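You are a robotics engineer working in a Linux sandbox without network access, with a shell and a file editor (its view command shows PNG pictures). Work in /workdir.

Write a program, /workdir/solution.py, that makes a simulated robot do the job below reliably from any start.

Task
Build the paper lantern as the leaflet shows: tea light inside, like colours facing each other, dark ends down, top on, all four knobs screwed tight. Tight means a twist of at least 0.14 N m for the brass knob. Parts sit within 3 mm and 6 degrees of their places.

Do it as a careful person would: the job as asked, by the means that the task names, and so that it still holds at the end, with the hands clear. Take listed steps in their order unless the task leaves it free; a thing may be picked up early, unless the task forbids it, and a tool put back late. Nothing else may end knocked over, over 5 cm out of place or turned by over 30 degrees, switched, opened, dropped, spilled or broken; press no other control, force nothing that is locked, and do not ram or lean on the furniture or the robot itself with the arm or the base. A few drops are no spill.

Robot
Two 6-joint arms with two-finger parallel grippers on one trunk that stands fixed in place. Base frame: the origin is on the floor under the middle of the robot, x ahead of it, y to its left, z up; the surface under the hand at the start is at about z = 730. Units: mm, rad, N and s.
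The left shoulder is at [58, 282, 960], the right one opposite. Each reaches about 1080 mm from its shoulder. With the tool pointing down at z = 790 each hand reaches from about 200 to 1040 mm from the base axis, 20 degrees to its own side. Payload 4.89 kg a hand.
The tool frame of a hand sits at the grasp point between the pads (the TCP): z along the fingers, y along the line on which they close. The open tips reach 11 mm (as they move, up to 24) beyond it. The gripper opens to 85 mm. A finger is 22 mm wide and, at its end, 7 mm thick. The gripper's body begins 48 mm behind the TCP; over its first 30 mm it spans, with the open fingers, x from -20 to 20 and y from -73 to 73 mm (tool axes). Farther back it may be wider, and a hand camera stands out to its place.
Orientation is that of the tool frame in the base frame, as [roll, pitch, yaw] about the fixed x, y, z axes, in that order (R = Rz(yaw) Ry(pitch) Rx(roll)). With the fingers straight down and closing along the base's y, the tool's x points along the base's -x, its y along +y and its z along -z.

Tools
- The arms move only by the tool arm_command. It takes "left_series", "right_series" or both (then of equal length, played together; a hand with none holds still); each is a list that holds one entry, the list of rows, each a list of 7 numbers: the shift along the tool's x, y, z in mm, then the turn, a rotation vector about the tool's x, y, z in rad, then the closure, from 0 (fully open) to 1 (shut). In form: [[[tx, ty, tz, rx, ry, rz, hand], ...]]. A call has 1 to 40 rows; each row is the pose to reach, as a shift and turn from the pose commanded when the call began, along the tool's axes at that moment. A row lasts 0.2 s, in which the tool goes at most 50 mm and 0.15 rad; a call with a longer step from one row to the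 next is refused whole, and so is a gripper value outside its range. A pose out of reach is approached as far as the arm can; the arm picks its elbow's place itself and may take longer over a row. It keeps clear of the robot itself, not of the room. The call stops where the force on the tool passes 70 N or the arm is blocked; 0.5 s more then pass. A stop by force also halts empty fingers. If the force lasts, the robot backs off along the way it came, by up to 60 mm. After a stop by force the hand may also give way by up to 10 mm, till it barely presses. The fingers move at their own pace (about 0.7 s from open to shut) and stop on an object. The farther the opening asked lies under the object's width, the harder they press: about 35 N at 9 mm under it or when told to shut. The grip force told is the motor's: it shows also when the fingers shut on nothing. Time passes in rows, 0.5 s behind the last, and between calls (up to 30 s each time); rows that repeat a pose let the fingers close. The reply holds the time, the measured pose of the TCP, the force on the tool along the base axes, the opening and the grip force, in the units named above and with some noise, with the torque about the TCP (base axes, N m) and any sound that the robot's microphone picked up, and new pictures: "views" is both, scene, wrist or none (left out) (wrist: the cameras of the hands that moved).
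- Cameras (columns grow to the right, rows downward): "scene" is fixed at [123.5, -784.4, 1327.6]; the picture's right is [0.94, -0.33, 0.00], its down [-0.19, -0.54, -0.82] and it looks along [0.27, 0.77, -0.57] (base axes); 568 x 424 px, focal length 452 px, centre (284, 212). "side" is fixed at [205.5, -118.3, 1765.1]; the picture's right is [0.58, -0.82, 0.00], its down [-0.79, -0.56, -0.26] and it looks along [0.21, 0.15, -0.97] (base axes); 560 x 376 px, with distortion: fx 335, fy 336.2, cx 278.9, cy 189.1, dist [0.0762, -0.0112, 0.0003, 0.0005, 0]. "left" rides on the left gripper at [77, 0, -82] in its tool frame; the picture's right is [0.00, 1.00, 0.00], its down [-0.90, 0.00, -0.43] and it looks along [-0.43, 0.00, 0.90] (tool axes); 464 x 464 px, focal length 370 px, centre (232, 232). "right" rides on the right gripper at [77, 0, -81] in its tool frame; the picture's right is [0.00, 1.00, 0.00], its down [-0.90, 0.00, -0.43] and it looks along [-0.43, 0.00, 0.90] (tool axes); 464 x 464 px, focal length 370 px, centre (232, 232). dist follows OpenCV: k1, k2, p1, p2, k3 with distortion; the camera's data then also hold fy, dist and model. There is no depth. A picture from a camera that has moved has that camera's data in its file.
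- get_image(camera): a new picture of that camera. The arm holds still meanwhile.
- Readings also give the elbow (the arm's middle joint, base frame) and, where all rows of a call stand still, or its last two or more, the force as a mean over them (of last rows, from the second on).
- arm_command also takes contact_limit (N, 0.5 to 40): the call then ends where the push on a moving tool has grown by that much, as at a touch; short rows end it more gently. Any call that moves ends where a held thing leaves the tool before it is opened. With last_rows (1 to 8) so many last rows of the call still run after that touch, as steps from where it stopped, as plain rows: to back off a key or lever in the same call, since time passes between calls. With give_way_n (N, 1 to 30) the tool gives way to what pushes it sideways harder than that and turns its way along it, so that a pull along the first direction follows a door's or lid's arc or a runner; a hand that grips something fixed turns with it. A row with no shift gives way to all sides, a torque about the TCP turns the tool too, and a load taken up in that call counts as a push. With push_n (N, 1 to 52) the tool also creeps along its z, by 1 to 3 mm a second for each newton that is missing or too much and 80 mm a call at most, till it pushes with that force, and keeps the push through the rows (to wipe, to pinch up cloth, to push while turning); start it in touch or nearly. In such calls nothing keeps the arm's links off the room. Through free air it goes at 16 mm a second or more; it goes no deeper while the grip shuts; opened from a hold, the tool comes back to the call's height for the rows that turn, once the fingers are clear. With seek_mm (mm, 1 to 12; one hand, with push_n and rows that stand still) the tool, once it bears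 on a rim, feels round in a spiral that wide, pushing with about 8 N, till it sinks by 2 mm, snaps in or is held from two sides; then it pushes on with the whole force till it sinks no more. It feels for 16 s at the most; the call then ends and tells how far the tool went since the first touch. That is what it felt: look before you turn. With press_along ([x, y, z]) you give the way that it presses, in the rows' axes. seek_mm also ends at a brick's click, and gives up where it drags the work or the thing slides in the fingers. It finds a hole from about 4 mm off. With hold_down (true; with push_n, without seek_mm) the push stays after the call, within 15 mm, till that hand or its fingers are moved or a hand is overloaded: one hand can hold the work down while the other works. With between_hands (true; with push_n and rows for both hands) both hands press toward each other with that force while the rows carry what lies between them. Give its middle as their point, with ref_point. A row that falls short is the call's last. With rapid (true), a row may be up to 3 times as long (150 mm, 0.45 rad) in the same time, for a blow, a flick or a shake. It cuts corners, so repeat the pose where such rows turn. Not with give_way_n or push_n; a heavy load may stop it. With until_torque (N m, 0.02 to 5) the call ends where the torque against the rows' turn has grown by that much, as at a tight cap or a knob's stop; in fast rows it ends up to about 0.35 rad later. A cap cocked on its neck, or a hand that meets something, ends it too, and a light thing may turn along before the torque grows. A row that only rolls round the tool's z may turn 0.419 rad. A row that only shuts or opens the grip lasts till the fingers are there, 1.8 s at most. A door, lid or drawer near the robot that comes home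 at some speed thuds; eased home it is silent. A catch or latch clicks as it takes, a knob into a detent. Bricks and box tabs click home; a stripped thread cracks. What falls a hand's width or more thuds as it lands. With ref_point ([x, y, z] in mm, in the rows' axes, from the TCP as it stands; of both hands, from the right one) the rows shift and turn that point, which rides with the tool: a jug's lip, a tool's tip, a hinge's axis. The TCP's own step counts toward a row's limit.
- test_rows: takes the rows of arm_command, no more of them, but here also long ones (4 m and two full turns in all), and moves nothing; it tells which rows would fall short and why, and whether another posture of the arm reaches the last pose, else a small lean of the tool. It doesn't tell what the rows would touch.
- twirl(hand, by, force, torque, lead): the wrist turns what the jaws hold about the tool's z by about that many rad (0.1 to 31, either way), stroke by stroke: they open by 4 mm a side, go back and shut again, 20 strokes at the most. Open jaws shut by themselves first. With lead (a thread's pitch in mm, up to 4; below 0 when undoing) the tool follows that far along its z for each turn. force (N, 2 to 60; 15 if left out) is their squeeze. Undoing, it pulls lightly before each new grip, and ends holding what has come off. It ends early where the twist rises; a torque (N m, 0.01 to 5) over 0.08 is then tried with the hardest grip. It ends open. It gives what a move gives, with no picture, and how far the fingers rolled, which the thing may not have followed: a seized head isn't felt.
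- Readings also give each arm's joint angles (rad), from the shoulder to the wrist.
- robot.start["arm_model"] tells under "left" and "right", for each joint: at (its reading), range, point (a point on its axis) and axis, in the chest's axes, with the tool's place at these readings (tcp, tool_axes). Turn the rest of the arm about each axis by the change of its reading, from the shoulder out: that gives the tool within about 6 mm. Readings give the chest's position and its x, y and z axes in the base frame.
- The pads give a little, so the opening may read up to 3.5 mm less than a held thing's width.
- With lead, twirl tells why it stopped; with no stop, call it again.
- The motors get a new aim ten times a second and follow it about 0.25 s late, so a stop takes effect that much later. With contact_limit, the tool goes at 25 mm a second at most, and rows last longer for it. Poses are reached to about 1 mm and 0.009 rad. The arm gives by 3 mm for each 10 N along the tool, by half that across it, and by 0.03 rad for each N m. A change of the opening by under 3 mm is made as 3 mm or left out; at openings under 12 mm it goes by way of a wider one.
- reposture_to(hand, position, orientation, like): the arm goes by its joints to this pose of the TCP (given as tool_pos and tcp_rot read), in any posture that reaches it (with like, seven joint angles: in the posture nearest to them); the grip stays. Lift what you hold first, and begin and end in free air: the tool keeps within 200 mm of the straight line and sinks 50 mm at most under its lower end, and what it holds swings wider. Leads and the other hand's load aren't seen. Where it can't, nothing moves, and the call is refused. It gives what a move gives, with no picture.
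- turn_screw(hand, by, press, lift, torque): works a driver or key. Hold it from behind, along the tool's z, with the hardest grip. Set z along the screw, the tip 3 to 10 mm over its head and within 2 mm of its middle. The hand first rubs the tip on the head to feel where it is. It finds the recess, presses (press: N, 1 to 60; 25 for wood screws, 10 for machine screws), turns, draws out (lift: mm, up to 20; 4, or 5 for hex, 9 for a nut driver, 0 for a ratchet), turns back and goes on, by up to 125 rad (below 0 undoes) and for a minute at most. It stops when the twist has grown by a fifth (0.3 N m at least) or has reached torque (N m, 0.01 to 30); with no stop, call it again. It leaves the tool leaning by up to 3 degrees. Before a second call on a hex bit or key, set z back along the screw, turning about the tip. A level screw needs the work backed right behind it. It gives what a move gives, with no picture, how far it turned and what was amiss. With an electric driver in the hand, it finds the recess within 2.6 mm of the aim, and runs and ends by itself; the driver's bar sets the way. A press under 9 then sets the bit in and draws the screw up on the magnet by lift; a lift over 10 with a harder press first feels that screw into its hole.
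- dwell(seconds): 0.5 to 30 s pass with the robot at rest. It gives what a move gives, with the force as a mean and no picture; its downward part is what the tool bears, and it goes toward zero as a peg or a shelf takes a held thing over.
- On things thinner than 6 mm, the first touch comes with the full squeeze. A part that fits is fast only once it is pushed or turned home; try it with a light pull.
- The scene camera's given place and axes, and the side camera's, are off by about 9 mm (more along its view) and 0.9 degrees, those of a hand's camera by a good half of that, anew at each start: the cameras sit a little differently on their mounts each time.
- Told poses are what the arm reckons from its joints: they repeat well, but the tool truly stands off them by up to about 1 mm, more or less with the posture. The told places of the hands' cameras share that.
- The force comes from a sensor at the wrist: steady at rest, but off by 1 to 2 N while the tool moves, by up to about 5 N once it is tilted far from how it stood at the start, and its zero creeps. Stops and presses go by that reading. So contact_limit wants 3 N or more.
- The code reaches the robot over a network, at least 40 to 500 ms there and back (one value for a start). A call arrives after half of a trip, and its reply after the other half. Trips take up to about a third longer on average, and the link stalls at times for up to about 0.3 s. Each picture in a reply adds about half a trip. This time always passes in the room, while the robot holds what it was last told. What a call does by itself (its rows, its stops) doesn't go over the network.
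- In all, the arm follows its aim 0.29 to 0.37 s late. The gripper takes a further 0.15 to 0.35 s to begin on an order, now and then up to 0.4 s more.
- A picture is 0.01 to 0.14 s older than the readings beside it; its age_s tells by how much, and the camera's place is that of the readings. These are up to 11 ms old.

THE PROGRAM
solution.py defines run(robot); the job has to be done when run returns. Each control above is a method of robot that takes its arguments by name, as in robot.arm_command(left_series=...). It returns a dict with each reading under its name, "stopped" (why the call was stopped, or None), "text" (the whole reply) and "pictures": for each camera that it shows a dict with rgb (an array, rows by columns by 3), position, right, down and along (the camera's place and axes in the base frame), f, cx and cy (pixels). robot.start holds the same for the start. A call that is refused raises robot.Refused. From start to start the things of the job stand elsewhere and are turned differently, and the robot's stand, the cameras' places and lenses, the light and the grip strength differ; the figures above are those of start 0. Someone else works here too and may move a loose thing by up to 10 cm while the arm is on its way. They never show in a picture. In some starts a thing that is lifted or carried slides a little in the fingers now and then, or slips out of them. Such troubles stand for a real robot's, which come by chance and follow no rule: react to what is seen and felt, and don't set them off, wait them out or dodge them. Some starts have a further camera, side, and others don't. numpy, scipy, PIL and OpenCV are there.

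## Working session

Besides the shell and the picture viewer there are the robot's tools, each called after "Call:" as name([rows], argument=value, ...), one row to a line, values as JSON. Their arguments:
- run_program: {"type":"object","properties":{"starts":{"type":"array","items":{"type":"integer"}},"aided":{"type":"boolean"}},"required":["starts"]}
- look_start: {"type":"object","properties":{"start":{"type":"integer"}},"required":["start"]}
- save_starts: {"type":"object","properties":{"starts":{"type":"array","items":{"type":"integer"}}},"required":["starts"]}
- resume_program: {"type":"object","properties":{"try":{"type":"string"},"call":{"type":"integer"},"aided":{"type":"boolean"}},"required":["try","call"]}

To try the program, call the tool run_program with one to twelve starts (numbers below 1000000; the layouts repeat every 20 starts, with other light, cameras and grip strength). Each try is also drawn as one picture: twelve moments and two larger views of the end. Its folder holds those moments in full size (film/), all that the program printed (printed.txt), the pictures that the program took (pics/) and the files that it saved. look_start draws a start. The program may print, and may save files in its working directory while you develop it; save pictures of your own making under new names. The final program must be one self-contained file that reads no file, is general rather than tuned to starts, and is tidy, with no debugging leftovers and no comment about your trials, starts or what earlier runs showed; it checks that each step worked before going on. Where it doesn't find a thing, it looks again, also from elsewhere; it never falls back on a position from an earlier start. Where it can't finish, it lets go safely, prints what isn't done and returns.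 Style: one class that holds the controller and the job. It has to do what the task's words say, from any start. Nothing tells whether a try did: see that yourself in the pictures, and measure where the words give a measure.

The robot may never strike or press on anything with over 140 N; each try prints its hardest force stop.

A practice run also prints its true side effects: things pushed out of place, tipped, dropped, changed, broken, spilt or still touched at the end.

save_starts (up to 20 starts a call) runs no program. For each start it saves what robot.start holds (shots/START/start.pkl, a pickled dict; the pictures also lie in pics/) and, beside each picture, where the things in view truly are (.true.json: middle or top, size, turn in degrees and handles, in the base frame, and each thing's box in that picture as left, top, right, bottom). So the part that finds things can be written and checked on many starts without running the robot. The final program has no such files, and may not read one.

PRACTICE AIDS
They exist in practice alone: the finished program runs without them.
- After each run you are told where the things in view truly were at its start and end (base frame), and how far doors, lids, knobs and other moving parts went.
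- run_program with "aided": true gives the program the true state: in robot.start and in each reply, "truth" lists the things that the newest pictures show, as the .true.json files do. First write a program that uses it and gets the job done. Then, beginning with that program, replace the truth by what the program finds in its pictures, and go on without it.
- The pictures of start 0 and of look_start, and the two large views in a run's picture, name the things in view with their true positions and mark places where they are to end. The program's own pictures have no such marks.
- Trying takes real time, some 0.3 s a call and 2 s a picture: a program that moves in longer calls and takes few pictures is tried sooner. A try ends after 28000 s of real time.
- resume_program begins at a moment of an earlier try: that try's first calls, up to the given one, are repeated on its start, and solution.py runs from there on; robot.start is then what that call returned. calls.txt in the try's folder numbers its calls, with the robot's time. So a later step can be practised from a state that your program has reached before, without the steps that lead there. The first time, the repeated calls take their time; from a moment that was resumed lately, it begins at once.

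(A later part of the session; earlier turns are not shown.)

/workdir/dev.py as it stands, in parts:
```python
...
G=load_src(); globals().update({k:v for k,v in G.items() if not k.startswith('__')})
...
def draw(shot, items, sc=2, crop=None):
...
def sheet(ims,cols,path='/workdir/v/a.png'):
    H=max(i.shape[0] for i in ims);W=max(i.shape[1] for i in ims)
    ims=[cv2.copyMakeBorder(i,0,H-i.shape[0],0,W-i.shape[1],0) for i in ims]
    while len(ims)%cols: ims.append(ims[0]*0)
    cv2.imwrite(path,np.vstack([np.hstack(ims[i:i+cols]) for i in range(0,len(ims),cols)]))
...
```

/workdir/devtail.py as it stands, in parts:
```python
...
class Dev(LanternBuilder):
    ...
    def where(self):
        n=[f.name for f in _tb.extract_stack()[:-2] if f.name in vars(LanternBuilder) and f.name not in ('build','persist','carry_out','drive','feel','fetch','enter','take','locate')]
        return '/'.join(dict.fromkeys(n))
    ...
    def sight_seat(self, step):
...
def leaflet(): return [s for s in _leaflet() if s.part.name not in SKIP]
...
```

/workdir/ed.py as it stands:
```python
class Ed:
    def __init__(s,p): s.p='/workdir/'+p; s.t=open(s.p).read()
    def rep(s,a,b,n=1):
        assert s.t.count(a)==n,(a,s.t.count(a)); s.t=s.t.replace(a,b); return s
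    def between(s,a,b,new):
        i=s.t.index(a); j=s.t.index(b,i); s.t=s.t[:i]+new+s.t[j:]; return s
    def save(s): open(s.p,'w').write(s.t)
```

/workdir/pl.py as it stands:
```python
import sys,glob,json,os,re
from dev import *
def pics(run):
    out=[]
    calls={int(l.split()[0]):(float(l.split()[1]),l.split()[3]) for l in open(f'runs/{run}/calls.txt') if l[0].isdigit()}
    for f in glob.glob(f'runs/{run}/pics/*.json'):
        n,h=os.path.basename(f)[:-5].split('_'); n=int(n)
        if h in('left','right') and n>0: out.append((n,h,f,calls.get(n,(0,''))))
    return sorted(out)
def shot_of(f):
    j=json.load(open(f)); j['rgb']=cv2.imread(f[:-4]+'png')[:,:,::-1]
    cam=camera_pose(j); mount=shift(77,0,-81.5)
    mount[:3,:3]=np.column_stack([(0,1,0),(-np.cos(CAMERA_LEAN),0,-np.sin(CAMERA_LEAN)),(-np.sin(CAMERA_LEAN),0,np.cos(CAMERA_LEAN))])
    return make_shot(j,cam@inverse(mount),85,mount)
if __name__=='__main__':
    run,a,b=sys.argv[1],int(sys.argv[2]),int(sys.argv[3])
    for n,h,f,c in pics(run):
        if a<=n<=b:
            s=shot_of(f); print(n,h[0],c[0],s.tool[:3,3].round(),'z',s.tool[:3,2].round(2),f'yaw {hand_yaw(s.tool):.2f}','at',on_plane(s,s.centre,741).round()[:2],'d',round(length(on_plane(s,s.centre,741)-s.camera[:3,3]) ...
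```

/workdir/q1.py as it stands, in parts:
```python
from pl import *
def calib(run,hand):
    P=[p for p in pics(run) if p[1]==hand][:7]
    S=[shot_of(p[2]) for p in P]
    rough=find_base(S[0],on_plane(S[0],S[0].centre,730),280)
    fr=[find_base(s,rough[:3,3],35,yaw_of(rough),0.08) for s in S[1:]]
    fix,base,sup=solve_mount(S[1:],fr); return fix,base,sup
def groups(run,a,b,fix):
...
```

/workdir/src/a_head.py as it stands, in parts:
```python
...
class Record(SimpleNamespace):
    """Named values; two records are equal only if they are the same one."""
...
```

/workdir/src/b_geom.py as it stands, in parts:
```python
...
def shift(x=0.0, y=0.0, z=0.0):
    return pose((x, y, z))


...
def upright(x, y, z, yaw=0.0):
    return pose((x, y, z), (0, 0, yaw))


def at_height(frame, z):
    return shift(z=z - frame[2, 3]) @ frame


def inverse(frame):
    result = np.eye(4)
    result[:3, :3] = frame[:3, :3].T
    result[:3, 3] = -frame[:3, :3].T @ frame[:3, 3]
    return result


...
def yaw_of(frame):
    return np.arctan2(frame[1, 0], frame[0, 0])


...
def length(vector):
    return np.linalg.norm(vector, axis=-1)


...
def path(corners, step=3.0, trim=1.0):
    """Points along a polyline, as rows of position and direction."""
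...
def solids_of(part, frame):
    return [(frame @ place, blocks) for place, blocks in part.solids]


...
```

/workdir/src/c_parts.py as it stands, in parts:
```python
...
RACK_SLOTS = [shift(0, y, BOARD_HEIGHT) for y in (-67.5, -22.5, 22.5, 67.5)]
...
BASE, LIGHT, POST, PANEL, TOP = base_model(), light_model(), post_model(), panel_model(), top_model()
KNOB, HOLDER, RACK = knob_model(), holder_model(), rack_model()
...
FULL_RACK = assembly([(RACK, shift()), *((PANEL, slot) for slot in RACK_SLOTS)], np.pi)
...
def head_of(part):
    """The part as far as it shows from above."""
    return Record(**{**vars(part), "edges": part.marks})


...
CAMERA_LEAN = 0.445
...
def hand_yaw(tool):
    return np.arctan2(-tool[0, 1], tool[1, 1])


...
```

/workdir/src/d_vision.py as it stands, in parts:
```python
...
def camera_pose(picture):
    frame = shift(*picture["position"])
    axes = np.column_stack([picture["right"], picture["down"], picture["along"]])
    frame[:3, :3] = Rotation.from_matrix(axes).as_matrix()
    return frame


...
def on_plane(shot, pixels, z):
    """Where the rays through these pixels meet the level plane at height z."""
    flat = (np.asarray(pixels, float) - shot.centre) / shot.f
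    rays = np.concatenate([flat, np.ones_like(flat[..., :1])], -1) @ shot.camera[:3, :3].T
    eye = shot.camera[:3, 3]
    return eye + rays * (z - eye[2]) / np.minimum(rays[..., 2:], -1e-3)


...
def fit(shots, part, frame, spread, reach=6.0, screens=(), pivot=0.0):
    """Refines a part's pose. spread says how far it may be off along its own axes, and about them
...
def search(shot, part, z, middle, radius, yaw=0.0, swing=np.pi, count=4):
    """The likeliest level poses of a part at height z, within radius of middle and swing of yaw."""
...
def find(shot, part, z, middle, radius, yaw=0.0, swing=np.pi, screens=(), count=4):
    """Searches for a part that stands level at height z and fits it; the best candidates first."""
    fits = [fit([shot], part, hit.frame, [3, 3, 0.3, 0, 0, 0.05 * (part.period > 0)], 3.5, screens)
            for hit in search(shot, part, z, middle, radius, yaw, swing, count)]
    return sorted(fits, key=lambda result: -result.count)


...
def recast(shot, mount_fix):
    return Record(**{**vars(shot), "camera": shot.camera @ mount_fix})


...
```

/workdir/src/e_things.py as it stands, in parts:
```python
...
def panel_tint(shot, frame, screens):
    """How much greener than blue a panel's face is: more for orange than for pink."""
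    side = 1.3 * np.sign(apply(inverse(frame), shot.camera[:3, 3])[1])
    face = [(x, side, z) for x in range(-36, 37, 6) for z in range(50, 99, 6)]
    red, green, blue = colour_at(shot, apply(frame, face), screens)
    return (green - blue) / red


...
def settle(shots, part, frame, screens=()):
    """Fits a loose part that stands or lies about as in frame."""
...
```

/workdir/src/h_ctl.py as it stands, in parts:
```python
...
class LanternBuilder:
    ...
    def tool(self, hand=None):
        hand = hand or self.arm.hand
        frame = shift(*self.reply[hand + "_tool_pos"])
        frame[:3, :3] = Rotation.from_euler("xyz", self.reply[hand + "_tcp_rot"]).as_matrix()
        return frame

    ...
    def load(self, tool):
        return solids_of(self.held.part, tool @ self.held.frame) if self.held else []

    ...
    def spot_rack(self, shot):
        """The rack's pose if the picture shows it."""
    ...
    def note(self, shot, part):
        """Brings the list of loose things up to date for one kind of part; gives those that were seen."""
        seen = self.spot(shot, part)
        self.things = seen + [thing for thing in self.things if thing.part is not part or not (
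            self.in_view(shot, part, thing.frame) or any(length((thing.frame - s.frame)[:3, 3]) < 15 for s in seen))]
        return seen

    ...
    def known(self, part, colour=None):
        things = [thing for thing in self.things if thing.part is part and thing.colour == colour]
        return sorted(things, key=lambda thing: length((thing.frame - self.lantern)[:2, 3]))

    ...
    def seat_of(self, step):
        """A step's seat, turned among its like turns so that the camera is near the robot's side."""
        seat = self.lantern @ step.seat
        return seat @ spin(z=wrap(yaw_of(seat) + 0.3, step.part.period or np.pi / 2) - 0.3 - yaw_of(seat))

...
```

```bash
cd /workdir && cat > q2.py <<'E'
from q1 import *
run='047_start104'
fix,base,sup=calib(run,'left'); T=base[2,3]
P={p[0]:p for p in pics(run)}
ims=[]
for n in (29,33,224,227,256,284,312,315,318,322,325):
    s=recast(shot_of(P[n][2]),fix)
    middle=on_plane(s,s.centre,T); r=0.65*length(middle-s.camera[:3,3])
    hits=search(s,FULL_RACK,T,middle,r,-1.52)
    fits=find(s,FULL_RACK,T,middle,r,-1.52)
    tr=fit([s],FULL_RACK,upright(494,313,T,np.radians(-87)),[3,3,0.3,0,0,0.05],5.5)
    tr2=fit([s],RACK,upright(494,313,T,np.radians(-87)),[3,3,0.3,0,0,0.05],5.5,solids_of(FULL_RACK,tr.frame)[1:])
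    print(n,'hits',[(h.frame[:2,3].round().tolist(),round(float(h.score),2)) for h in hits])
    print('   fits',[(f.frame[:2,3].round().tolist(),round(float(np.degrees(yaw_of(f.frame)))),round(float(f.support),2),int(f.count)) for f in fits],'TRUE',tr.frame[:2,3].round(),round(tr.support,2),int(tr.count),'rack only',round(tr2.support,2),int(tr2.count))
    if n in(33,224,227,284,322,325): ims.append(draw(s,[(FULL_RACK,fits[0].frame)],1))
sheet(ims,3)
E
python3 q2.py
```

```text
29 hits [([496.0, 313.0], 0.82), ([496.0, 322.0], 0.59), ([496.0, 303.0], 0.54), ([486.0, 311.0], 0.53)]
   fits [([495.0, 312.0], -88, 0.91, 696), ([486.0, 312.0], -87, 0.45, 359), ([495.0, 321.0], -89, 0.39, 299), ([496.0, 305.0], -90, 0.35, 268)] TRUE [495. 312.] 0.9 694 rack only 0.83 258
33 hits [([494.0, 313.0], 0.75), ([539.0, 315.0], 0.58), ([449.0, 310.0], 0.56), ([494.0, 323.0], 0.54)]
   fits [([495.0, 312.0], -87, 0.89, 651), ([450.0, 310.0], -87, 0.67, 502), ([540.0, 314.0], -88, 0.66, 472), ([494.0, 322.0], -90, 0.26, 190)] TRUE [495. 312.] 0.89 651 rack only 0.76 216
224 hits [([494.0, 313.0], 0.76), ([494.0, 323.0], 0.52), ([481.0, 312.0], 0.52), ([449.0, 310.0], 0.52)]
   fits [([495.0, 312.0], -87, 0.96, 727), ([450.0, 310.0], -87, 0.65, 495), ([483.0, 312.0], -87, 0.41, 312), ([494.0, 323.0], -92, 0.25, 189)] TRUE [495. 312.] 0.96 726 rack only 0.89 267
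227 hits [([494.0, 312.0], 0.78), ([496.0, 322.0], 0.56), ([505.0, 314.0], 0.53), ([485.0, 312.0], 0.51)]
   fits [([495.0, 312.0], -88, 0.88, 669), ([485.0, 312.0], -88, 0.39, 285), ([506.0, 313.0], -88, 0.37, 280), ([496.0, 320.0], -85, 0.27, 205)] TRUE [495. 312.] 0.88 670 rack only 0.85 257
256 hits [([494.0, 313.0], 0.7), ([483.0, 313.0], 0.54), ([503.0, 313.0], 0.46), ([492.0, 322.0], 0.45)]
   fits [([494.0, 313.0], -88, 0.77, 588), ([482.0, 312.0], -88, 0.4, 300), ([503.0, 313.0], -88, 0.38, 289), ([492.0, 322.0], -85, 0.23, 177)] TRUE [494. 313.] 0.78 589 rack only 0.91 277
284 hits [([493.0, 313.0], 0.55), ([471.0, 311.0], 0.46), ([514.0, 313.0], 0.46), ([461.0, 311.0], 0.45)]
   fits [([494.0, 312.0], -88, 0.65, 495), ([514.0, 313.0], -88, 0.35, 268), ([471.0, 311.0], -88, 0.38, 260), ([461.0, 311.0], -88, 0.37, 247)] TRUE [494. 312.] 0.65 495 rack only 0.91 278
312 hits [([481.0, 74.0], 0.45), ([453.0, 67.0], 0.41), ([479.0, 83.0], 0.41), ([471.0, 70.0], 0.4)]
   fits [([482.0, 73.0], -75, 0.34, 261), ([478.0, 84.0], -78, 0.33, 251), ([471.0, 71.0], -75, 0.3, 228), ([452.0, 66.0], -75, 0.25, 191)] TRUE [493. 313.] 0.75 148 rack only 0.92 91
315 hits [([482.0, 74.0], 0.4), ([477.0, 65.0], 0.38), ([475.0, 92.0], 0.37), ([454.0, 61.0], 0.36)]
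   fits [([481.0, 76.0], -75, 0.45, 364), ([454.0, 62.0], -69, 0.27, 224), ([474.0, 93.0], -83, 0.3, 224), ([478.0, 65.0], -83, 0.26, 219)] TRUE [494. 312.] 0.97 84 rack only 0.97 84
318 hits [([467.0, 70.0], 0.46), ([462.0, 82.0], 0.41), ([485.0, 70.0], 0.39), ([509.0, 82.0], 0.37)]
   fits [([509.0, 81.0], -75, 0.3, 212), ([467.0, 71.0], -76, 0.26, 197), ([462.0, 82.0], -75, 0.24, 184), ([485.0, 71.0], -76, 0.2, 155)] TRUE [494. 312.] 0.99 67 rack only 0.99 67
322 hits [([495.0, 312.0], 0.54), ([479.0, 312.0], 0.49), ([527.0, 313.0], 0.39), ([517.0, 313.0], 0.35)]
   fits [([494.0, 313.0], -88, 0.54, 413), ([479.0, 312.0], -88, 0.38, 299), ([514.0, 313.0], -88, 0.36, 280), ([528.0, 314.0], -88, 0.29, 222)] TRUE [494. 313.] 0.54 415 rack only 0.96 263
325 hits [([476.0, 312.0], 0.52), ([495.0, 312.0], 0.49), ([522.0, 314.0], 0.42), ([486.0, 312.0], 0.36)]
   fits [([494.0, 313.0], -88, 0.55, 418), ([476.0, 312.0], -88, 0.42, 316), ([484.0, 312.0], -88, 0.38, 290), ([521.0, 314.0], -88, 0.4, 268)] TRUE [494. 313.] 0.55 418 rack only 0.91 276
```

View /workdir/v/a.png

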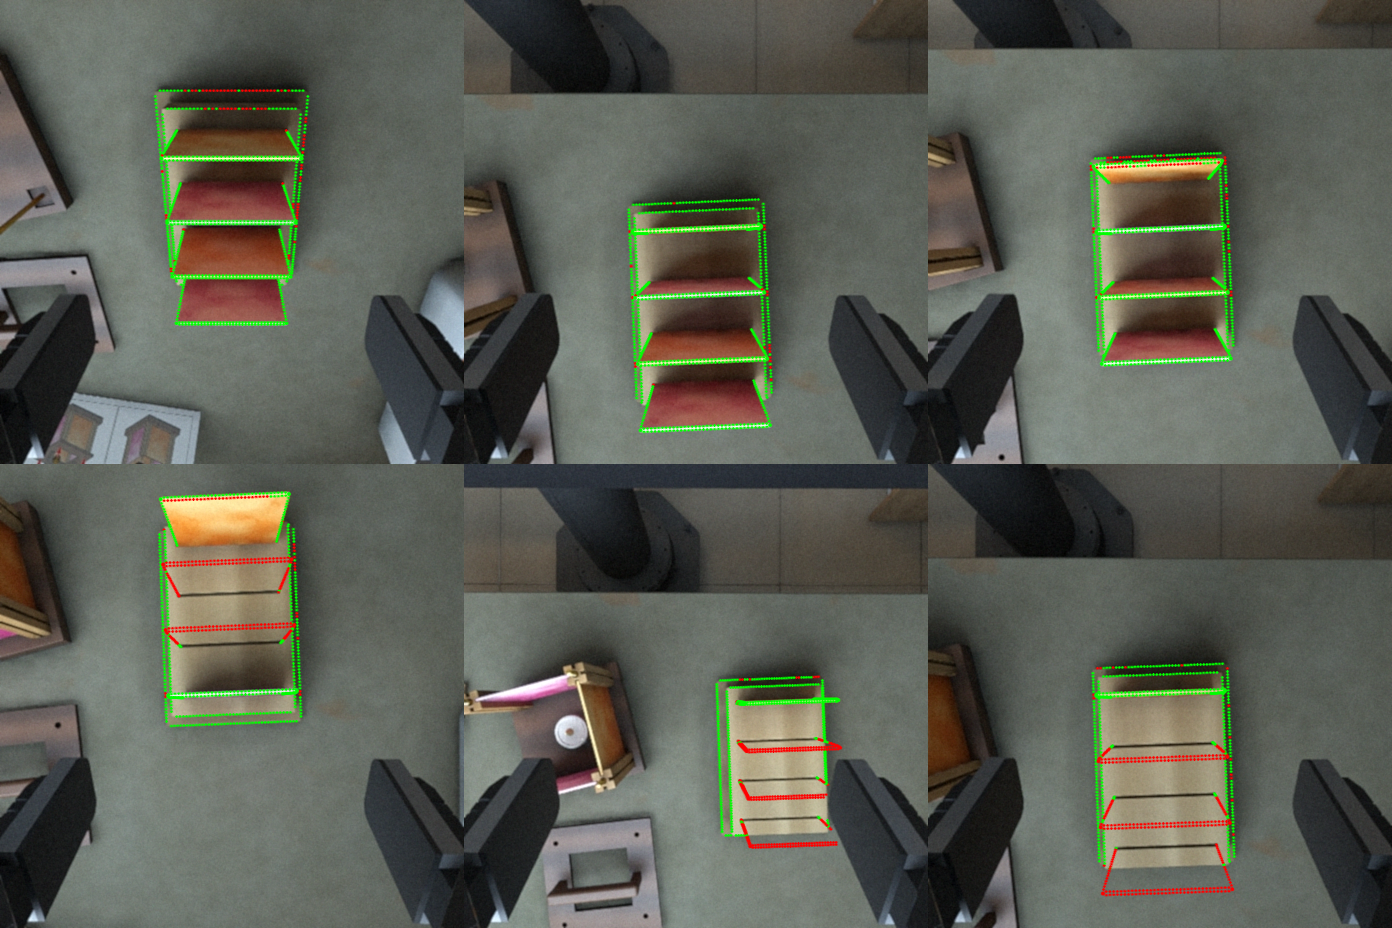

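```bash
cd /workdir && cat > q3.py <<'E'
from q1 import *
run='047_start104'
fix,base,sup=calib(run,'left'); T=base[2,3]
P={p[0]:p for p in pics(run)}
exec("".join(open(f).read() for f in sorted(glob.glob("/workdir/src/[h-z]_*.py"))), G)
B=G['LanternBuilder']; b=B.__new__(B)
b.arm=Record(hand='left',table=T); b.things=[]; b.lantern=base; b.built=[(BASE,shift())]; b.slot_colours={}
S=lambda n: recast(shot_of(P[n][2]),fix)
print(np.degrees(yaw_of(b.spot_rack(S(29)))))
s=S(33); rack=b.spot_rack(s); print(np.degrees(yaw_of(rack)))
tints=np.array([panel_tint(s, rack @ slot, solids_of(FULL_RACK, rack)) for slot in RACK_SLOTS]); print(tints)
b.slot_colours = dict(enumerate(np.where(tints > np.median(tints), "orange", "pink")))
for n in (33,224,227,256,284):
    seen=b.note(S(n),PANEL); r=b.known(RACK)[0].frame
    print(n,round(np.degrees(yaw_of(r))),[(t.frame[0,3].round(),str(t.colour)) for t in seen],[round(float(settle([S(n)],head_of(PANEL),r@sl).support),2) for sl in RACK_SLOTS])
E
python3 q3.py; python3 pl.py 047_start104 42 223 | awk '$2=="r"' | cut -c1-100 | head -40
```

```text
-87.51241402397069
-87.44163692358669
[0.077 0.313 0.032 0.199]
33 -87 [(np.float64(427.0), 'orange'), (np.float64(472.0), 'pink'), (np.float64(517.0), 'orange')] [0.44, 1.0, 1.0, 1.0]
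224 -87 [(np.float64(427.0), 'pink'), (np.float64(472.0), 'orange'), (np.float64(517.0), 'pink'), (np.float64(562.0), 'orange')] [1.0, 1.0, 1.0, 1.0]
227 -88 [(np.float64(472.0), 'orange'), (np.float64(517.0), 'pink'), (np.float64(562.0), 'orange')] [0.59, 1.0, 1.0, 1.0]
256 -88 [(np.float64(517.0), 'pink'), (np.float64(562.0), 'orange')] [0.54, 0.0, 1.0, 1.0]
284 -88 [(np.float64(562.0), 'orange')] [0.58, 0.0, 0.0, 1.0]
46 r 68.4 [ 497.   75. 1087.] z [-0.43  0.   -0.9 ] yaw 0.00 at [463.  75.] d 453
49 r 71.2 [498.  71. 962.] z [-0.43  0.   -0.9 ] yaw 0.00 at [464.  71.] d 328
53 r 73.8 [460.  24. 959.] z [-0.  0. -1.] yaw 1.50 at [464.  90.] d 332
56 r 78.0 [415. 142. 959.] z [-0.  0. -1.] yaw -0.00 at [481. 143.] d 332
60 r 83.9 [353.  71. 949.] z [ 0.3   0.   -0.95] yaw -0.00 at [499.  71.] d 358
63 r 87.1 [415.   1. 959.] z [-0.  0. -1.] yaw -0.00 at [480.   1.] d 332
67 r 94.5 [459. 119. 959.] z [-0.  0. -1.] yaw -1.50 at [464.  54.] d 332
70 r 99.5 [ 497. -151. 1088.] z [-0.43  0.   -0.9 ] yaw -0.00 at [ 462. -150.] d 453
74 r 109.4 [ 521. -176.  947.] z [-0.43  0.   -0.9 ] yaw -0.00 at [ 488. -176.] d 313
78 r 115.7 [ 487. -176.  812.] z [ 0.  0. -1.] yaw -0.00 at [ 484. -176.] d 169
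87 r 126.4 [464.  75. 946.] z [ 0. -0. -1.] yaw 0.26 at [522.  90.] d 318
97 r 146.0 [422.  63. 932.] z [ 0.  0. -1.] yaw 0.26 at [474.  77.] d 302
100 r 163.8 [441. 111. 932.] z [-0. -0. -1.] yaw -1.03 at [468.  65.] d 302
104 r 169.5 [ 595. -108.  995.] z [-0.43  0.   -0.9 ] yaw 0.00 at [ 560. -107.] d 361
108 r 173.2 [ 560. -108.  882.] z [ 0.  0. -1.] yaw 1.46 at [564. -79.] d 247
116 r 186.8 [ 498.  136. 1006.] z [ 0.  0. -1.] yaw 0.27 at [583. 161.] d 384
127 r 218.3 [499. 136. 932.] z [ 0. -0. -1.] yaw 0.27 at [551. 149.] d 302
131 r 222.5 [499. 134. 932.] z [-0.  0. -1.] yaw -1.04 at [525.  88.] d 301
134 r 226.1 [ 587. -159.  995.] z [-0.43  0.01 -0.9 ] yaw -0.00 at [ 554. -157.] d 361
138 r 230.8 [ 554. -158.  882.] z [ 0.01 -0.   -1.  ] yaw 1.43 at [ 559. -129.] d 247
146 r 248.8 [ 524.   39. 1006.] z [-0.  0. -1.] yaw 0.26 at [609.  63.] d 384
158 r 276.2 [526.  40. 932.] z [-0. -0. -1.] yaw 0.26 at [577.  53.] d 302
161 r 280.0 [525.  38. 932.] z [-0.  0. -1.] yaw -1.04 at [552.  -7.] d 301
164 r 285.1 [ 582. -208.  996.] z [-0.43  0.01 -0.9 ] yaw -0.00 at [ 549. -207.] d 362
168 r 292.6 [ 548. -208.  882.] z [ 0. -0. -1.] yaw 1.44 at [ 552. -179.] d 247
176 r 311.3 [ 401.  110. 1007.] z [-0.  0. -1.] yaw 0.26 at [486. 134.] d 385
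187 r 336.9 [404. 110. 932.] z [-0.  0. -1.] yaw 0.27 at [454. 124.] d 301
191 r 341.6 [403. 108. 932.] z [ 0.  0. -1.] yaw -1.03 at [430.  64.] d 302
194 r 345.7 [ 578. -257.  996.] z [-0.43 -0.   -0.9 ] yaw 0.00 at [ 544. -257.] d 361
197 r 351.9 [ 544. -257.  883.] z [-0.  0. -1.] yaw -0.10 at [ 573. -260.] d 247
205 r 371.1 [ 429.   13. 1007.] z [-0.01 -0.   -1.  ] yaw 0.26 at [513.  36.] d 384
217 r 392.9 [430.  14. 932.] z [-0. -0. -1.] yaw 0.26 at [481.  27.] d 302
220 r 397.9 [428.  11. 932.] z [-0.  0. -1.] yaw -1.03 at [455. -34.] d 302
```

```bash
cd /workdir && cat >> q3.py <<'E'
b.things=[]
for n in (29,33,33,224):
    r=b.spot_rack(S(n)); print(n); print(r, [ (r@sl)[0,3].round() for sl in RACK_SLOTS], np.degrees(yaw_of(r)))
E
python3 q3.py | tail -24; grep -n "def yaw_of" -A2 src/b_geom.py
```

```text
224 -87 [(np.float64(427.0), 'pink'), (np.float64(472.0), 'orange'), (np.float64(517.0), 'pink'), (np.float64(562.0), 'orange')] [1.0, 1.0, 1.0, 1.0]
227 -88 [(np.float64(472.0), 'orange'), (np.float64(517.0), 'pink'), (np.float64(562.0), 'orange')] [0.59, 1.0, 1.0, 1.0]
256 -88 [(np.float64(517.0), 'pink'), (np.float64(562.0), 'orange')] [0.54, 0.0, 1.0, 1.0]
284 -88 [(np.float64(562.0), 'orange')] [0.58, 0.0, 0.0, 1.0]
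29
[[  0.043   0.999   0.    494.844]
 [ -0.999   0.043   0.    312.23 ]
 [  0.      0.      1.    729.187]
 [  0.      0.      0.      1.   ]] [np.float64(427.0), np.float64(472.0), np.float64(517.0), np.float64(562.0)] -87.51241402397069
33
[[  0.045   0.999   0.    449.841]
 [ -0.999   0.045   0.    310.26 ]
 [  0.      0.      1.    729.126]
 [  0.      0.      0.      1.   ]] [np.float64(382.0), np.float64(427.0), np.float64(472.0), np.float64(517.0)] -87.44163692358669
33
[[  0.045   0.999   0.    449.843]
 [ -0.999   0.045   0.    310.264]
 [  0.      0.      1.    729.124]
 [  0.      0.      0.      1.   ]] [np.float64(382.0), np.float64(427.0), np.float64(472.0), np.float64(517.0)] -87.44041671206179
224
[[  0.044   0.999   0.    494.577]
 [ -0.999   0.044   0.    312.384]
 [  0.      0.      1.    729.483]
 [  0.      0.      0.      1.   ]] [np.float64(427.0), np.float64(472.0), np.float64(517.0), np.float64(562.0)] -87.49210220456922
43:def yaw_of(frame):
44-    return np.arctan2(frame[1, 0], frame[0, 0])
45-
```

```bash
cd /workdir && cat > q4.py <<'E'
from q1 import *
run='047_start104'
fix,base,sup=calib(run,'left'); T=base[2,3]
P={p[0]:p for p in pics(run)}
s=recast(shot_of(P[33][2]),fix)
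middle=on_plane(s,s.centre,T); r=0.65*length(middle-s.camera[:3,3])
for yaw in np.radians([-87.5,-87.1,-86.7,-88]):
    hits=search(s,FULL_RACK,T,middle,r,yaw)
    print('hits',[(h.frame[:2,3].round(1).tolist(),round(float(np.degrees(yaw_of(h.frame))),1),round(float(h.score),2)) for h in hits])
    for reach in (3.5,5.5):
        fits=[fit([s],FULL_RACK,h.frame,[3,3,0.3,0,0,0.05],reach) for h in hits]
        print('   fits',reach,[(f.frame[:2,3].round(1).tolist(),round(float(np.degrees(yaw_of(f.frame))),1),round(float(f.support),2),int(f.count)) for f in fits])
E
python3 q4.py
```

```text
hits [([492.1, 312.9], -86.7, 0.75), ([538.8, 312.9], -88.3, 0.57), ([450.4, 309.7], -86.7, 0.57), ([492.1, 322.5], -88.3, 0.54)]
   fits 3.5 [([492.4, 312.0], -87.5, 0.54, 398), ([539.8, 314.2], -87.5, 0.66, 473), ([449.8, 310.3], -87.4, 0.67, 498), ([492.6, 322.0], -88.7, 0.21, 155)]
   fits 5.5 [([494.8, 312.3], -87.5, 0.89, 652), ([539.8, 314.2], -87.5, 0.66, 471), ([449.8, 310.3], -87.4, 0.67, 500), ([493.7, 321.3], -89.1, 0.27, 196)]
hits [([493.8, 312.9], -87.9, 0.76), ([538.8, 314.5], -87.9, 0.59), ([448.7, 309.7], -87.9, 0.56), ([493.8, 322.5], -91.2, 0.54)]
   fits 3.5 [([494.8, 312.3], -87.5, 0.89, 652), ([539.8, 314.2], -87.5, 0.66, 473), ([449.8, 310.3], -87.5, 0.67, 501), ([493.6, 322.4], -89.9, 0.26, 189)]
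   fits 5.5 [([494.8, 312.3], -87.5, 0.89, 650), ([539.8, 314.2], -87.5, 0.66, 474), ([449.8, 310.3], -87.4, 0.66, 498), ([494.2, 321.4], -88.2, 0.37, 271)]
hits [([493.8, 311.3], -87.5, 0.74), ([493.8, 320.9], -90.8, 0.58), ([538.8, 314.5], -87.5, 0.58), ([450.4, 309.7], -87.5, 0.56)]
   fits 3.5 [([494.8, 312.3], -87.5, 0.89, 651), ([493.6, 319.8], -90.1, 0.3, 221), ([539.8, 314.2], -87.5, 0.66, 474), ([449.8, 310.3], -87.4, 0.67, 501)]
   fits 5.5 [([494.8, 312.3], -87.5, 0.89, 651), ([493.6, 319.2], -89.7, 0.29, 214), ([539.8, 314.2], -87.5, 0.66, 473), ([449.8, 310.3], -87.4, 0.67, 501)]
hits [([493.8, 311.3], -87.2, 0.75), ([493.8, 320.9], -90.5, 0.58), ([538.8, 314.5], -87.2, 0.57), ([450.4, 309.7], -87.2, 0.57)]
   fits 3.5 [([494.8, 312.3], -87.5, 0.89, 651), ([493.6, 319.8], -90.0, 0.29, 214), ([539.8, 314.2], -87.5, 0.66, 473), ([449.8, 310.3], -87.4, 0.67, 502)]
   fits 5.5 [([494.8, 312.3], -87.5, 0.89, 650), ([493.6, 319.2], -89.7, 0.29, 213), ([539.8, 314.2], -87.5, 0.66, 471), ([449.8, 310.3], -87.4, 0.67, 500)]
```

```bash
cd /workdir && python3 pl.py 047_start103 200 420 | awk '$2=="l"' | cut -c1-100; echo; python3 pl.py 047_start105 330 375 | cut -c1-100
```

```text
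230 l 467.7 [542. 139. 986.] z [-0.43 -0.   -0.9 ] yaw 0.00 at [507. 139.] d 352
233 l 480.0 [508. 141. 874.] z [-0. -0. -1.] yaw 1.29 at [514. 165.] d 238
241 l 489.4 [547. -80. 988.] z [-0.01 -0.   -1.  ] yaw -1.76 at [ 530. -159.] d 364
252 l 509.9 [519. -77. 929.] z [-0. -0. -1.] yaw -1.77 at [ 509. -128.] d 299
255 l 515.3 [522. -76. 929.] z [ 0.  0. -1.] yaw -0.47 at [569. -99.] d 299
258 l 526.3 [585. 127. 986.] z [-0.43  0.   -0.9 ] yaw -0.00 at [551. 127.] d 351
261 l 535.0 [552. 129. 873.] z [ 0. -0. -1.] yaw 1.29 at [559. 153.] d 237
269 l 554.2 [487.  10. 987.] z [-0.  0. -1.] yaw -0.19 at [564.  -4.] d 362
280 l 573.6 [482. -17. 928.] z [-0.01  0.   -1.  ] yaw -0.20 at [531. -26.] d 297
283 l 580.6 [480. -13. 928.] z [-0.  0. -1.] yaw 1.10 at [503.  33.] d 298
287 l 588.7 [ 513.  -14. 1084.] z [-0.43  0.   -0.9 ] yaw 0.00 at [480. -14.] d 449
290 l 594.2 [ 455.   -0. 1083.] z [-0.43  0.   -0.9 ] yaw 0.00 at [422.   1.] d 449
293 l 600.8 [456. 164. 986.] z [-0.43  0.   -0.9 ] yaw 0.00 at [423. 165.] d 351
296 l 606.3 [421. 166. 874.] z [-0. -0. -1.] yaw 1.28 at [428. 190.] d 237
304 l 608.3 [394. -52. 987.] z [-0.  0. -1.] yaw -1.76 at [ 379. -129.] d 362
315 l 642.7 [420. -58. 928.] z [-0. -0. -1.] yaw -1.77 at [ 410. -109.] d 298
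318 l 647.5 [423. -57. 928.] z [ 0.  0. -1.] yaw -0.46 at [470. -80.] d 298
321 l 657.9 [498. 152. 986.] z [-0.43 -0.   -0.9 ] yaw -0.00 at [464. 151.] d 351
324 l 661.9 [ 456.  -56. 1083.] z [-0.43  0.   -0.9 ] yaw -0.00 at [422. -56.] d 449
327 l 668.8 [ 455.   -0. 1083.] z [-0.43  0.   -0.9 ] yaw 0.00 at [421.   0.] d 449
331 l 681.4 [586. 126. 986.] z [-0.43  0.   -0.9 ] yaw 0.00 at [551. 126.] d 351
334 l 694.0 [552. 128. 873.] z [-0. -0. -1.] yaw 1.28 at [558. 152.] d 237
341 l 703.1 [ 466.  128. 1007.] z [-0. -0. -1.] yaw -0.00 at [554. 127.] d 384
344 l 707.5 [ 593.  201. 1007.] z [ 0. -0. -1.] yaw -2.10 at [549. 124.] d 385
354 l 727.9 [430. 229. 971.] z [ 0.22 -0.19 -0.96] yaw -0.70 at [555. 124.] d 386
357 l 740.1 [431.  26. 971.] z [ 0.23  0.19 -0.95] yaw 0.70 at [558. 134.] d 388
360 l 744.7 [464. 154. 883.] z [ 0.01  0.   -1.  ] yaw 1.29 at [474. 182.] d 248
373 l 764.9 [650. 265. 820.] z [ 0.  0. -1.] yaw 0.53 at [650. 265.] d 178
376 l 770.4 [ 456. -142.  987.] z [ 0.01  0.   -1.  ] yaw -0.20 at [ 535. -157.] d 364
388 l 783.6 [ 464. -114.  929.] z [ 0. -0. -1.] yaw -0.19 at [ 515. -124.] d 299
391 l 789.8 [ 462. -111.  929.] z [ 0.  0. -1.] yaw 1.10 at [486. -65.] d 299
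394 l 796.0 [700. -30. 944.] z [-0.43  0.   -0.9 ] yaw 0.00 at [665. -29.] d 310
397 l 834.0 [666. -30. 815.] z [ 0.  0. -1.] yaw -1.54 at [666. -27.] d 172
405 l 988.8 [465. -95. 937.] z [-0.  0. -1.] yaw -1.76 at [ 454. -149.] d 308
413 l 1001.0 [468. -76. 957.] z [ 0.  0. -1.] yaw -1.76 at [ 455. -140.] d 330
416 l 1006.4 [480. -70. 957.] z [ 0. -0. -1.] yaw -0.47 at [ 539. -100.] d 330

334 l 702.5 [540. -88. 932.] z [ 0. -0. -1.] yaw 0.41 at [588. -68.] d 302
337 l 708.0 [539. -90. 932.] z [-0. -0. -1.] yaw -0.89 at [ 572. -132.] d 302
340 l 713.7 [732.   3. 946.] z [-0.42 -0.   -0.91] yaw -0.00 at [699.   2.] d 312
344 l 722.1 [700.   2. 819.] z [-0.  0. -1.] yaw 1.56 at [700.   1.] d 176
351 l 907.2 [531. -71. 940.] z [ 0. -0. -1.] yaw -1.16 at [ 554. -124.] d 311
360 l 921.3 [522. -53. 960.] z [ 0.  0. -1.] yaw -1.17 at [ 549. -114.] d 333
363 l 925.3 [529. -43. 961.] z [ 0.  0. -1.] yaw 0.14 at [596. -33.] d 334
366 l 930.9 [522. -53. 960.] z [ 0.  0. -1.] yaw -1.16 at [ 549. -114.] d 333
369 l 932.0 [529. -43. 960.] z [ 0.  0. -1.] yaw 0.14 at [595. -33.] d 334
373 r 937.0 [ 510. -204.  946.] z [-0.43  0.01 -0.9 ] yaw -0.00 at [ 475. -203.] d 312
```

```bash
cd /workdir && cat > q5.py <<'E'
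from q1 import *
run=sys.argv[1]
C={h:calib(run,h) for h in ('left','right')}
exec("".join(open(f).read() for f in sorted(glob.glob("/workdir/src/[h-z]_*.py"))), G)
B=G['LanternBuilder']; b=B.__new__(B); b.held=None; b.things=[]
b.lantern=C['right'][1]; b.built=[(BASE,shift())]; steps=leaflet()
L=[(n,h,recast(shot_of(f),C[h][0])) for n,h,f,c in pics(run)]
out=[]; last=None
for (n,h,s),(m,g,t) in zip(L,L[1:]):
    if h==g and s.tool[2,2]<-0.995 and t.tool[2,2]<-0.995 and abs(abs(hand_yaw(s.tool)-hand_yaw(t.tool))-1.3)<0.03 and 920<s.tool[2,3]<970 and abs(s.tool[2,3]-t.tool[2,3])<3 and n>75:
        b.arm=Record(hand=h,table=C[h][1][2,3]); b.lantern=at_height(b.lantern,b.arm.table)
        if not steps: break
        it=iter([s,t]); b.look=lambda *a: next(it)
        _fit=G['fit']; log=[]
        def f(*a,**k):
            r=_fit(*a,**k)
            if getattr(a[1],'name','')==steps[0].part.name: log.append((r.support,r.frame[2,3]-b.seat_of(steps[0])[2,3]))
            return r
        G['fit']=f; hgt=b.sight_seat(steps[0]); G['fit']=_fit
        out.append(f'{steps[0].part.name[:3]} {log[0][0]:.2f}/{log[0][1]:.1f}'+('' if len(log)==1 else f'[{max(log)[0]:.2f}/{max(log)[1]:.1f}]')+('' if hgt is not None and hgt<=2.5 else f'!{n}'))
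        if hgt is not None and hgt<=2.5: st=steps.pop(0); b.built.append((st.part,st.seat))
print(run[-3:],' | '.join(out))
E
for s in 100 101 102 103 104 105 106 107 108 109; do python3 q5.py 047_start$s > v/q$s.txt 2>&1 & done; wait; cat v/q10[0-9].txt; python3 pl.py 047_start108 270 940 | awk '{d=$NF} d<260 || d>340 && d<372' | cut -c1-100 | head -70
```

```text
Still running in the background as job /tmp/bash_jobs.1000/e1efd2f3791a (pid 10615).
```

```bash
nproc; uptime; ps aux --sort=-%cpu | head -5 | cut -c1-150; cat /workdir/v/q10[0-9].txt; env | grep -i thread
```

```text
2
 20:37:53 up 14:43,  0 users,  load average: 11.07, 10.77, 7.65
USER       PID %CPU %MEM    VSZ   RSS TTY      STAT START   TIME COMMAND
```

```bash
kill -- -$(cat /tmp/bash_jobs.1000/e1efd2f3791a/pid); sleep 3; cd /workdir && python3 - <<'E'
from ed import Ed
e=Ed('pl.py')
e.rep('''def shot_of(f):
''','''def tool_at(f):
    mount=shift(77,0,-81.5)
    mount[:3,:3]=np.column_stack([(0,1,0),(-np.cos(CAMERA_LEAN),0,-np.sin(CAMERA_LEAN)),(-np.sin(CAMERA_LEAN),0,np.cos(CAMERA_LEAN))])
    return camera_pose(json.load(open(f)))@inverse(mount)
def shot_of(f):
''')
e.save()
e=Ed('q1.py')
e.rep('''def calib(run,hand):
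''','''def calib(run,hand):
    c=f'v/cal_{run}_{hand}.pkl'
    if not os.path.exists(c): pickle.dump(calib_(run,hand),open(c,'wb'))
    return pickle.load(open(c,'rb'))
def calib_(run,hand):
''')
e.save()
e=Ed('q5.py')
e.rep("L=[(n,h,recast(shot_of(f),C[h][0])) for n,h,f,c in pics(run)]","L=[(n,h,Record(tool=tool_at(f),f=f)) for n,h,f,c in pics(run)]")
e.rep("it=iter([s,t])","it=iter([recast(shot_of(x.f),C[h][0]) for x in (s,t)])")
e.save()
E
export OMP_NUM_THREADS=1 OPENBLAS_NUM_THREADS=1; time (for s in 100 101 102 103 104 105 106 107 108 109; do echo 047_start$s; done | timeout 500 xargs -P2 -n1 python3 q5.py)
```

```text
101 tea 0.93/0.8 | pos 0.95/-0.3 | pos 0.95/0.2 | pos 0.96/-0.4 | pos 0.97/0.0 | pan 0.87/-0.2 | pan 1.00/0.3 | pan 1.00/-0.2 | pan 1.00/0.4 | top 0.82/0.6 | kno 0.81/-0.5 | kno 0.77/-0.2 | kno 0.82/-0.8 | kno 0.78/-0.6
100 tea 0.95/0.5 | pos 0.97/0.6 | pos 0.95/0.1 | pos 0.95/0.6 | pos 0.94/0.6 | pan 0.99/1.2 | pan 1.00/1.8 | pan 0.94/0.6 | pan 1.00/1.9 | top 0.80/1.3 | kno 0.77/0.1 | kno 0.81/0.2 | kno 0.75/0.4[0.77/0.7] | kno 0.76/-0.0
102 tea 0.96/0.4 | pos 0.97/-0.1 | pos 0.96/0.6 | pos 0.95/0.4 | pos 0.96/0.5 | pan 1.00/0.0 | pan 1.00/0.6 | pan 1.00/0.4 | pan 1.00/0.2 | top 0.82/0.4 | kno 0.80/-0.0 | kno 0.82/0.2 | kno 0.81/0.2 | kno 0.80/-0.1
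103 tea 0.93/0.7 | pos 0.96/0.8 | pos 0.95/-0.1 | pos 0.95/0.5 | pos 0.95/0.5 | pan 1.00/-0.2 | pan 1.00/-0.2 | pan 1.00/0.3 | pan 1.00/-0.7 | top 0.77/-0.0 | kno 0.73/0.1[0.73/0.1] | kno 0.80/0.1 | kno 0.76/0.4 | kno 0.81/0.4
104 tea 0.93/1.4 | pos 0.97/0.6 | pos 0.96/0.5 | pos 0.97/0.6 | pos 0.95/1.4 | pan 1.00/0.9 | pan 0.99/-0.0 | pan 0.98/0.2 | pan 1.00/0.2 | top 0.72/0.2[0.72/0.2] | kno 0.82/0.8 | kno 0.81/0.5 | kno 0.79/0.7 | kno 0.79/0.5
105 tea 0.91/0.4 | pos 0.98/0.0 | pos 0.95/0.3 | pos 0.98/0.5 | pos 0.98/0.1 | pan 0.99/0.6 | pan 1.00/-0.5 | pan 1.00/-0.1 | pan 0.90/4.5!334 | pan 0.03/0.1[0.21/44.1]!360 | pan 0.02/0.1[0.21/49.6]!363 | pan 0.01/-0.5[0.21/42.5]!366 | pan 0.04/-0.5[0.40/23.8]!407 | pan 0.08/0.1[0.26/41.3]!450 | pan 0.09/-0.7[0.22/23.8]!950
106 tea 0.97/1.3 | pos 0.98/0.3 | pos 0.97/0.5 | pos 0.94/0.2 | pos 0.94/0.3 | pan 0.76/-3.9 | pan 0.76/-3.4 | pan 1.00/0.8 | pan 1.00/1.1 | top 0.81/0.5 | kno 0.74/0.2[0.74/0.2] | kno 0.79/0.4 | kno 0.76/-0.2 | kno 0.78/-0.1
107 tea 0.90/1.0 | pos 0.96/-0.1 | pos 0.93/-0.2 | pos 0.97/-0.2 | pos 0.96/-0.1 | pan 0.99/0.5 | pan 0.99/1.0 | pan 0.98/0.8 | pan 1.00/0.7 | top 0.70/0.7[0.70/0.7] | kno 0.77/-0.5 | kno 0.72/-0.8[0.74/-0.6] | kno 0.75/-0.8[0.75/-0.8] | kno 0.71/-0.2[0.71/-0.2]
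109 tea 0.87/1.3 | pos 0.93/-0.3 | pos 0.95/0.3 | pos 0.93/0.3 | pos 0.95/-0.2 | pan 0.76/-3.4 | pan 1.00/1.0 | pan 1.00/0.9 | pan 1.00/0.6 | top 0.80/0.8 | kno 0.66/-0.0[0.66/-0.0] | kno 0.77/-0.2 | kno 0.66/-0.2[0.72/0.3] | kno 0.73/-0.2[0.77/0.0]
108 tea 0.96/0.6 | pos 0.97/0.1 | pos 0.94/0.1 | pos 0.13/0.7[0.28/16.9]!180 | pos 0.96/-0.1 | pos 0.94/0.1 | pan 1.00/0.9 | pan 0.37/1.4[0.42/3.2]!300 | pan 0.35/1.6[0.43/40.3]!334 | pan 0.34/0.2[0.39/42.0]!365 | pan 0.34/-0.0[0.43/39.5]!397 | pan 0.12/-0.3[0.28/32.4]!544 | pan 0.20/-0.3[0.25/29.7]!547 | pan 0.20/-0.3[0.28/32.2]!550 | pan 0.12/0.0[0.31/31.7]!553 | pan 0.12/0.1[0.25/30.1]!565 | pan 0.10/-0.7[0.27/44.5]!867 | pan 0.29/2.0[0.57/48.0]!893 | pan 0.04/-0.3[0.20/30.8]!930 | pan 0.01/-0.2[0.39/32.4]!975 | pan 0.07/0.4[0.54/13.0]!1019 | pan 0.10/-0.2[0.29/55.0]!1061 | pan 0.13/-0.5[0.41/11.8]!1189
real	0m46.968s
user	1m27.681s
sys	0m2.177s
```

```bash
cd /workdir && export OMP_NUM_THREADS=1; cat > pq.py <<'E'
from pl import *
run,a,b=sys.argv[1],int(sys.argv[2]),int(sys.argv[3]); ims=[]
skip=len(sys.argv)>4
prev=0
for n,h,f,c in pics(run):
    if a<=n<=b:
        t=tool_at(f); s=shot_of(f); d=length(on_plane(s,s.centre,741)-s.camera[:3,3])
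        hunt=375<d<395
        if hunt and prev%4 and skip: prev+=1; continue
        prev=prev+1 if hunt else 0
        im=cv2.resize(s.rgb[:,:,::-1].astype(np.uint8),(260,260),interpolation=cv2.INTER_AREA)
        cv2.putText(im,f'{n}{h[0]} {t[0,3]:.0f},{t[1,3]:.0f},{t[2,3]:.0f} y{hand_yaw(t):.1f}',(2,12),0,0.45,(0,255,255)); ims.append(im)
print(len(ims)); sheet(ims[:30],6); 
if len(ims)>30: sheet(ims[30:60],6,'/workdir/v/b.png')
E
python3 pq.py 047_start108 300 935 skip; grep -h "seat" runs/04[0-6]*/log.txt runs/03[5-9]*/log.txt 2>/dev/null | grep None | head -20
```

```text
80
    seat None -4.4:0.23 3.1:0.24 4.6:0.23 11.6:0.10 16.2:0.08
    seat None 0.3:0.13 4.0:0.16 7.1:0.18 11.8:0.18 16.1:0.20 19.9:0.15
    seat None 0.0:0.19 4.8:0.19 8.3:0.26 11.6:0.22 15.5:0.22 18.5:0.20
    seat None -0.4:0.20 3.9:0.18 8.3:0.19 12.2:0.15 15.7:0.14 20.3:0.14
    seat None 1.4:0.09 2.6:0.11 7.8:0.04 13.2:0.06 15.5:0.07 19.6:0.09
    seat None -1.3:0.26 3.1:0.21 8.3:0.24 12.5:0.31 15.6:0.30 18.5:0.23
    seat None 0.6:0.14 4.7:0.22 8.2:0.28 12.1:0.21 15.4:0.23 19.3:0.16
    seat None -0.5:0.18 4.6:0.17 8.5:0.17 13.4:0.17 15.5:0.12 21.9:0.14
    seat None 0.8:0.07 3.0:0.06 8.6:0.04 13.2:0.07 16.3:0.08 19.4:0.06
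    seat None -0.2:0.03 4.0:0.04 8.3:0.07 12.3:0.07 15.9:0.06 20.1:0.08
    seat None -1.2:0.20 3.0:0.22 5.1:0.20 12.0:0.08 15.5:0.08
    seat None -0.1:0.19 4.2:0.26 8.2:0.26 10.5:0.22 15.7:0.13 19.6:0.23
    seat None 0.1:0.15 6.1:0.29 7.1:0.29 10.5:0.25 16.6:0.23 20.0:0.19
    seat None -0.7:0.21 5.2:0.24 7.9:0.27 10.2:0.25 16.0:0.19 19.9:0.17
    seat None 1.1:0.24 4.6:0.24 6.8:0.19 12.6:0.13 15.8:0.20 21.1:0.16
    seat None 1.3:0.18 5.1:0.16 9.2:0.12 12.4:0.14 17.6:0.14 19.3:0.09
    seat None 0.4:0.16 4.3:0.15 9.4:0.16 12.6:0.14 16.9:0.10 20.4:0.11
    seat None -0.6:0.12 4.5:0.05 9.1:0.08 12.5:0.09 16.8:0.07 20.4:0.10
    seat None -0.3:0.08 4.3:0.05 9.2:0.07 12.4:0.15 15.8:0.11 21.1:0.08
    seat None 1.5:0.29 3.3:0.28 7.4:0.31 12.8:0.30 16.3:0.30 20.9:0.38
```

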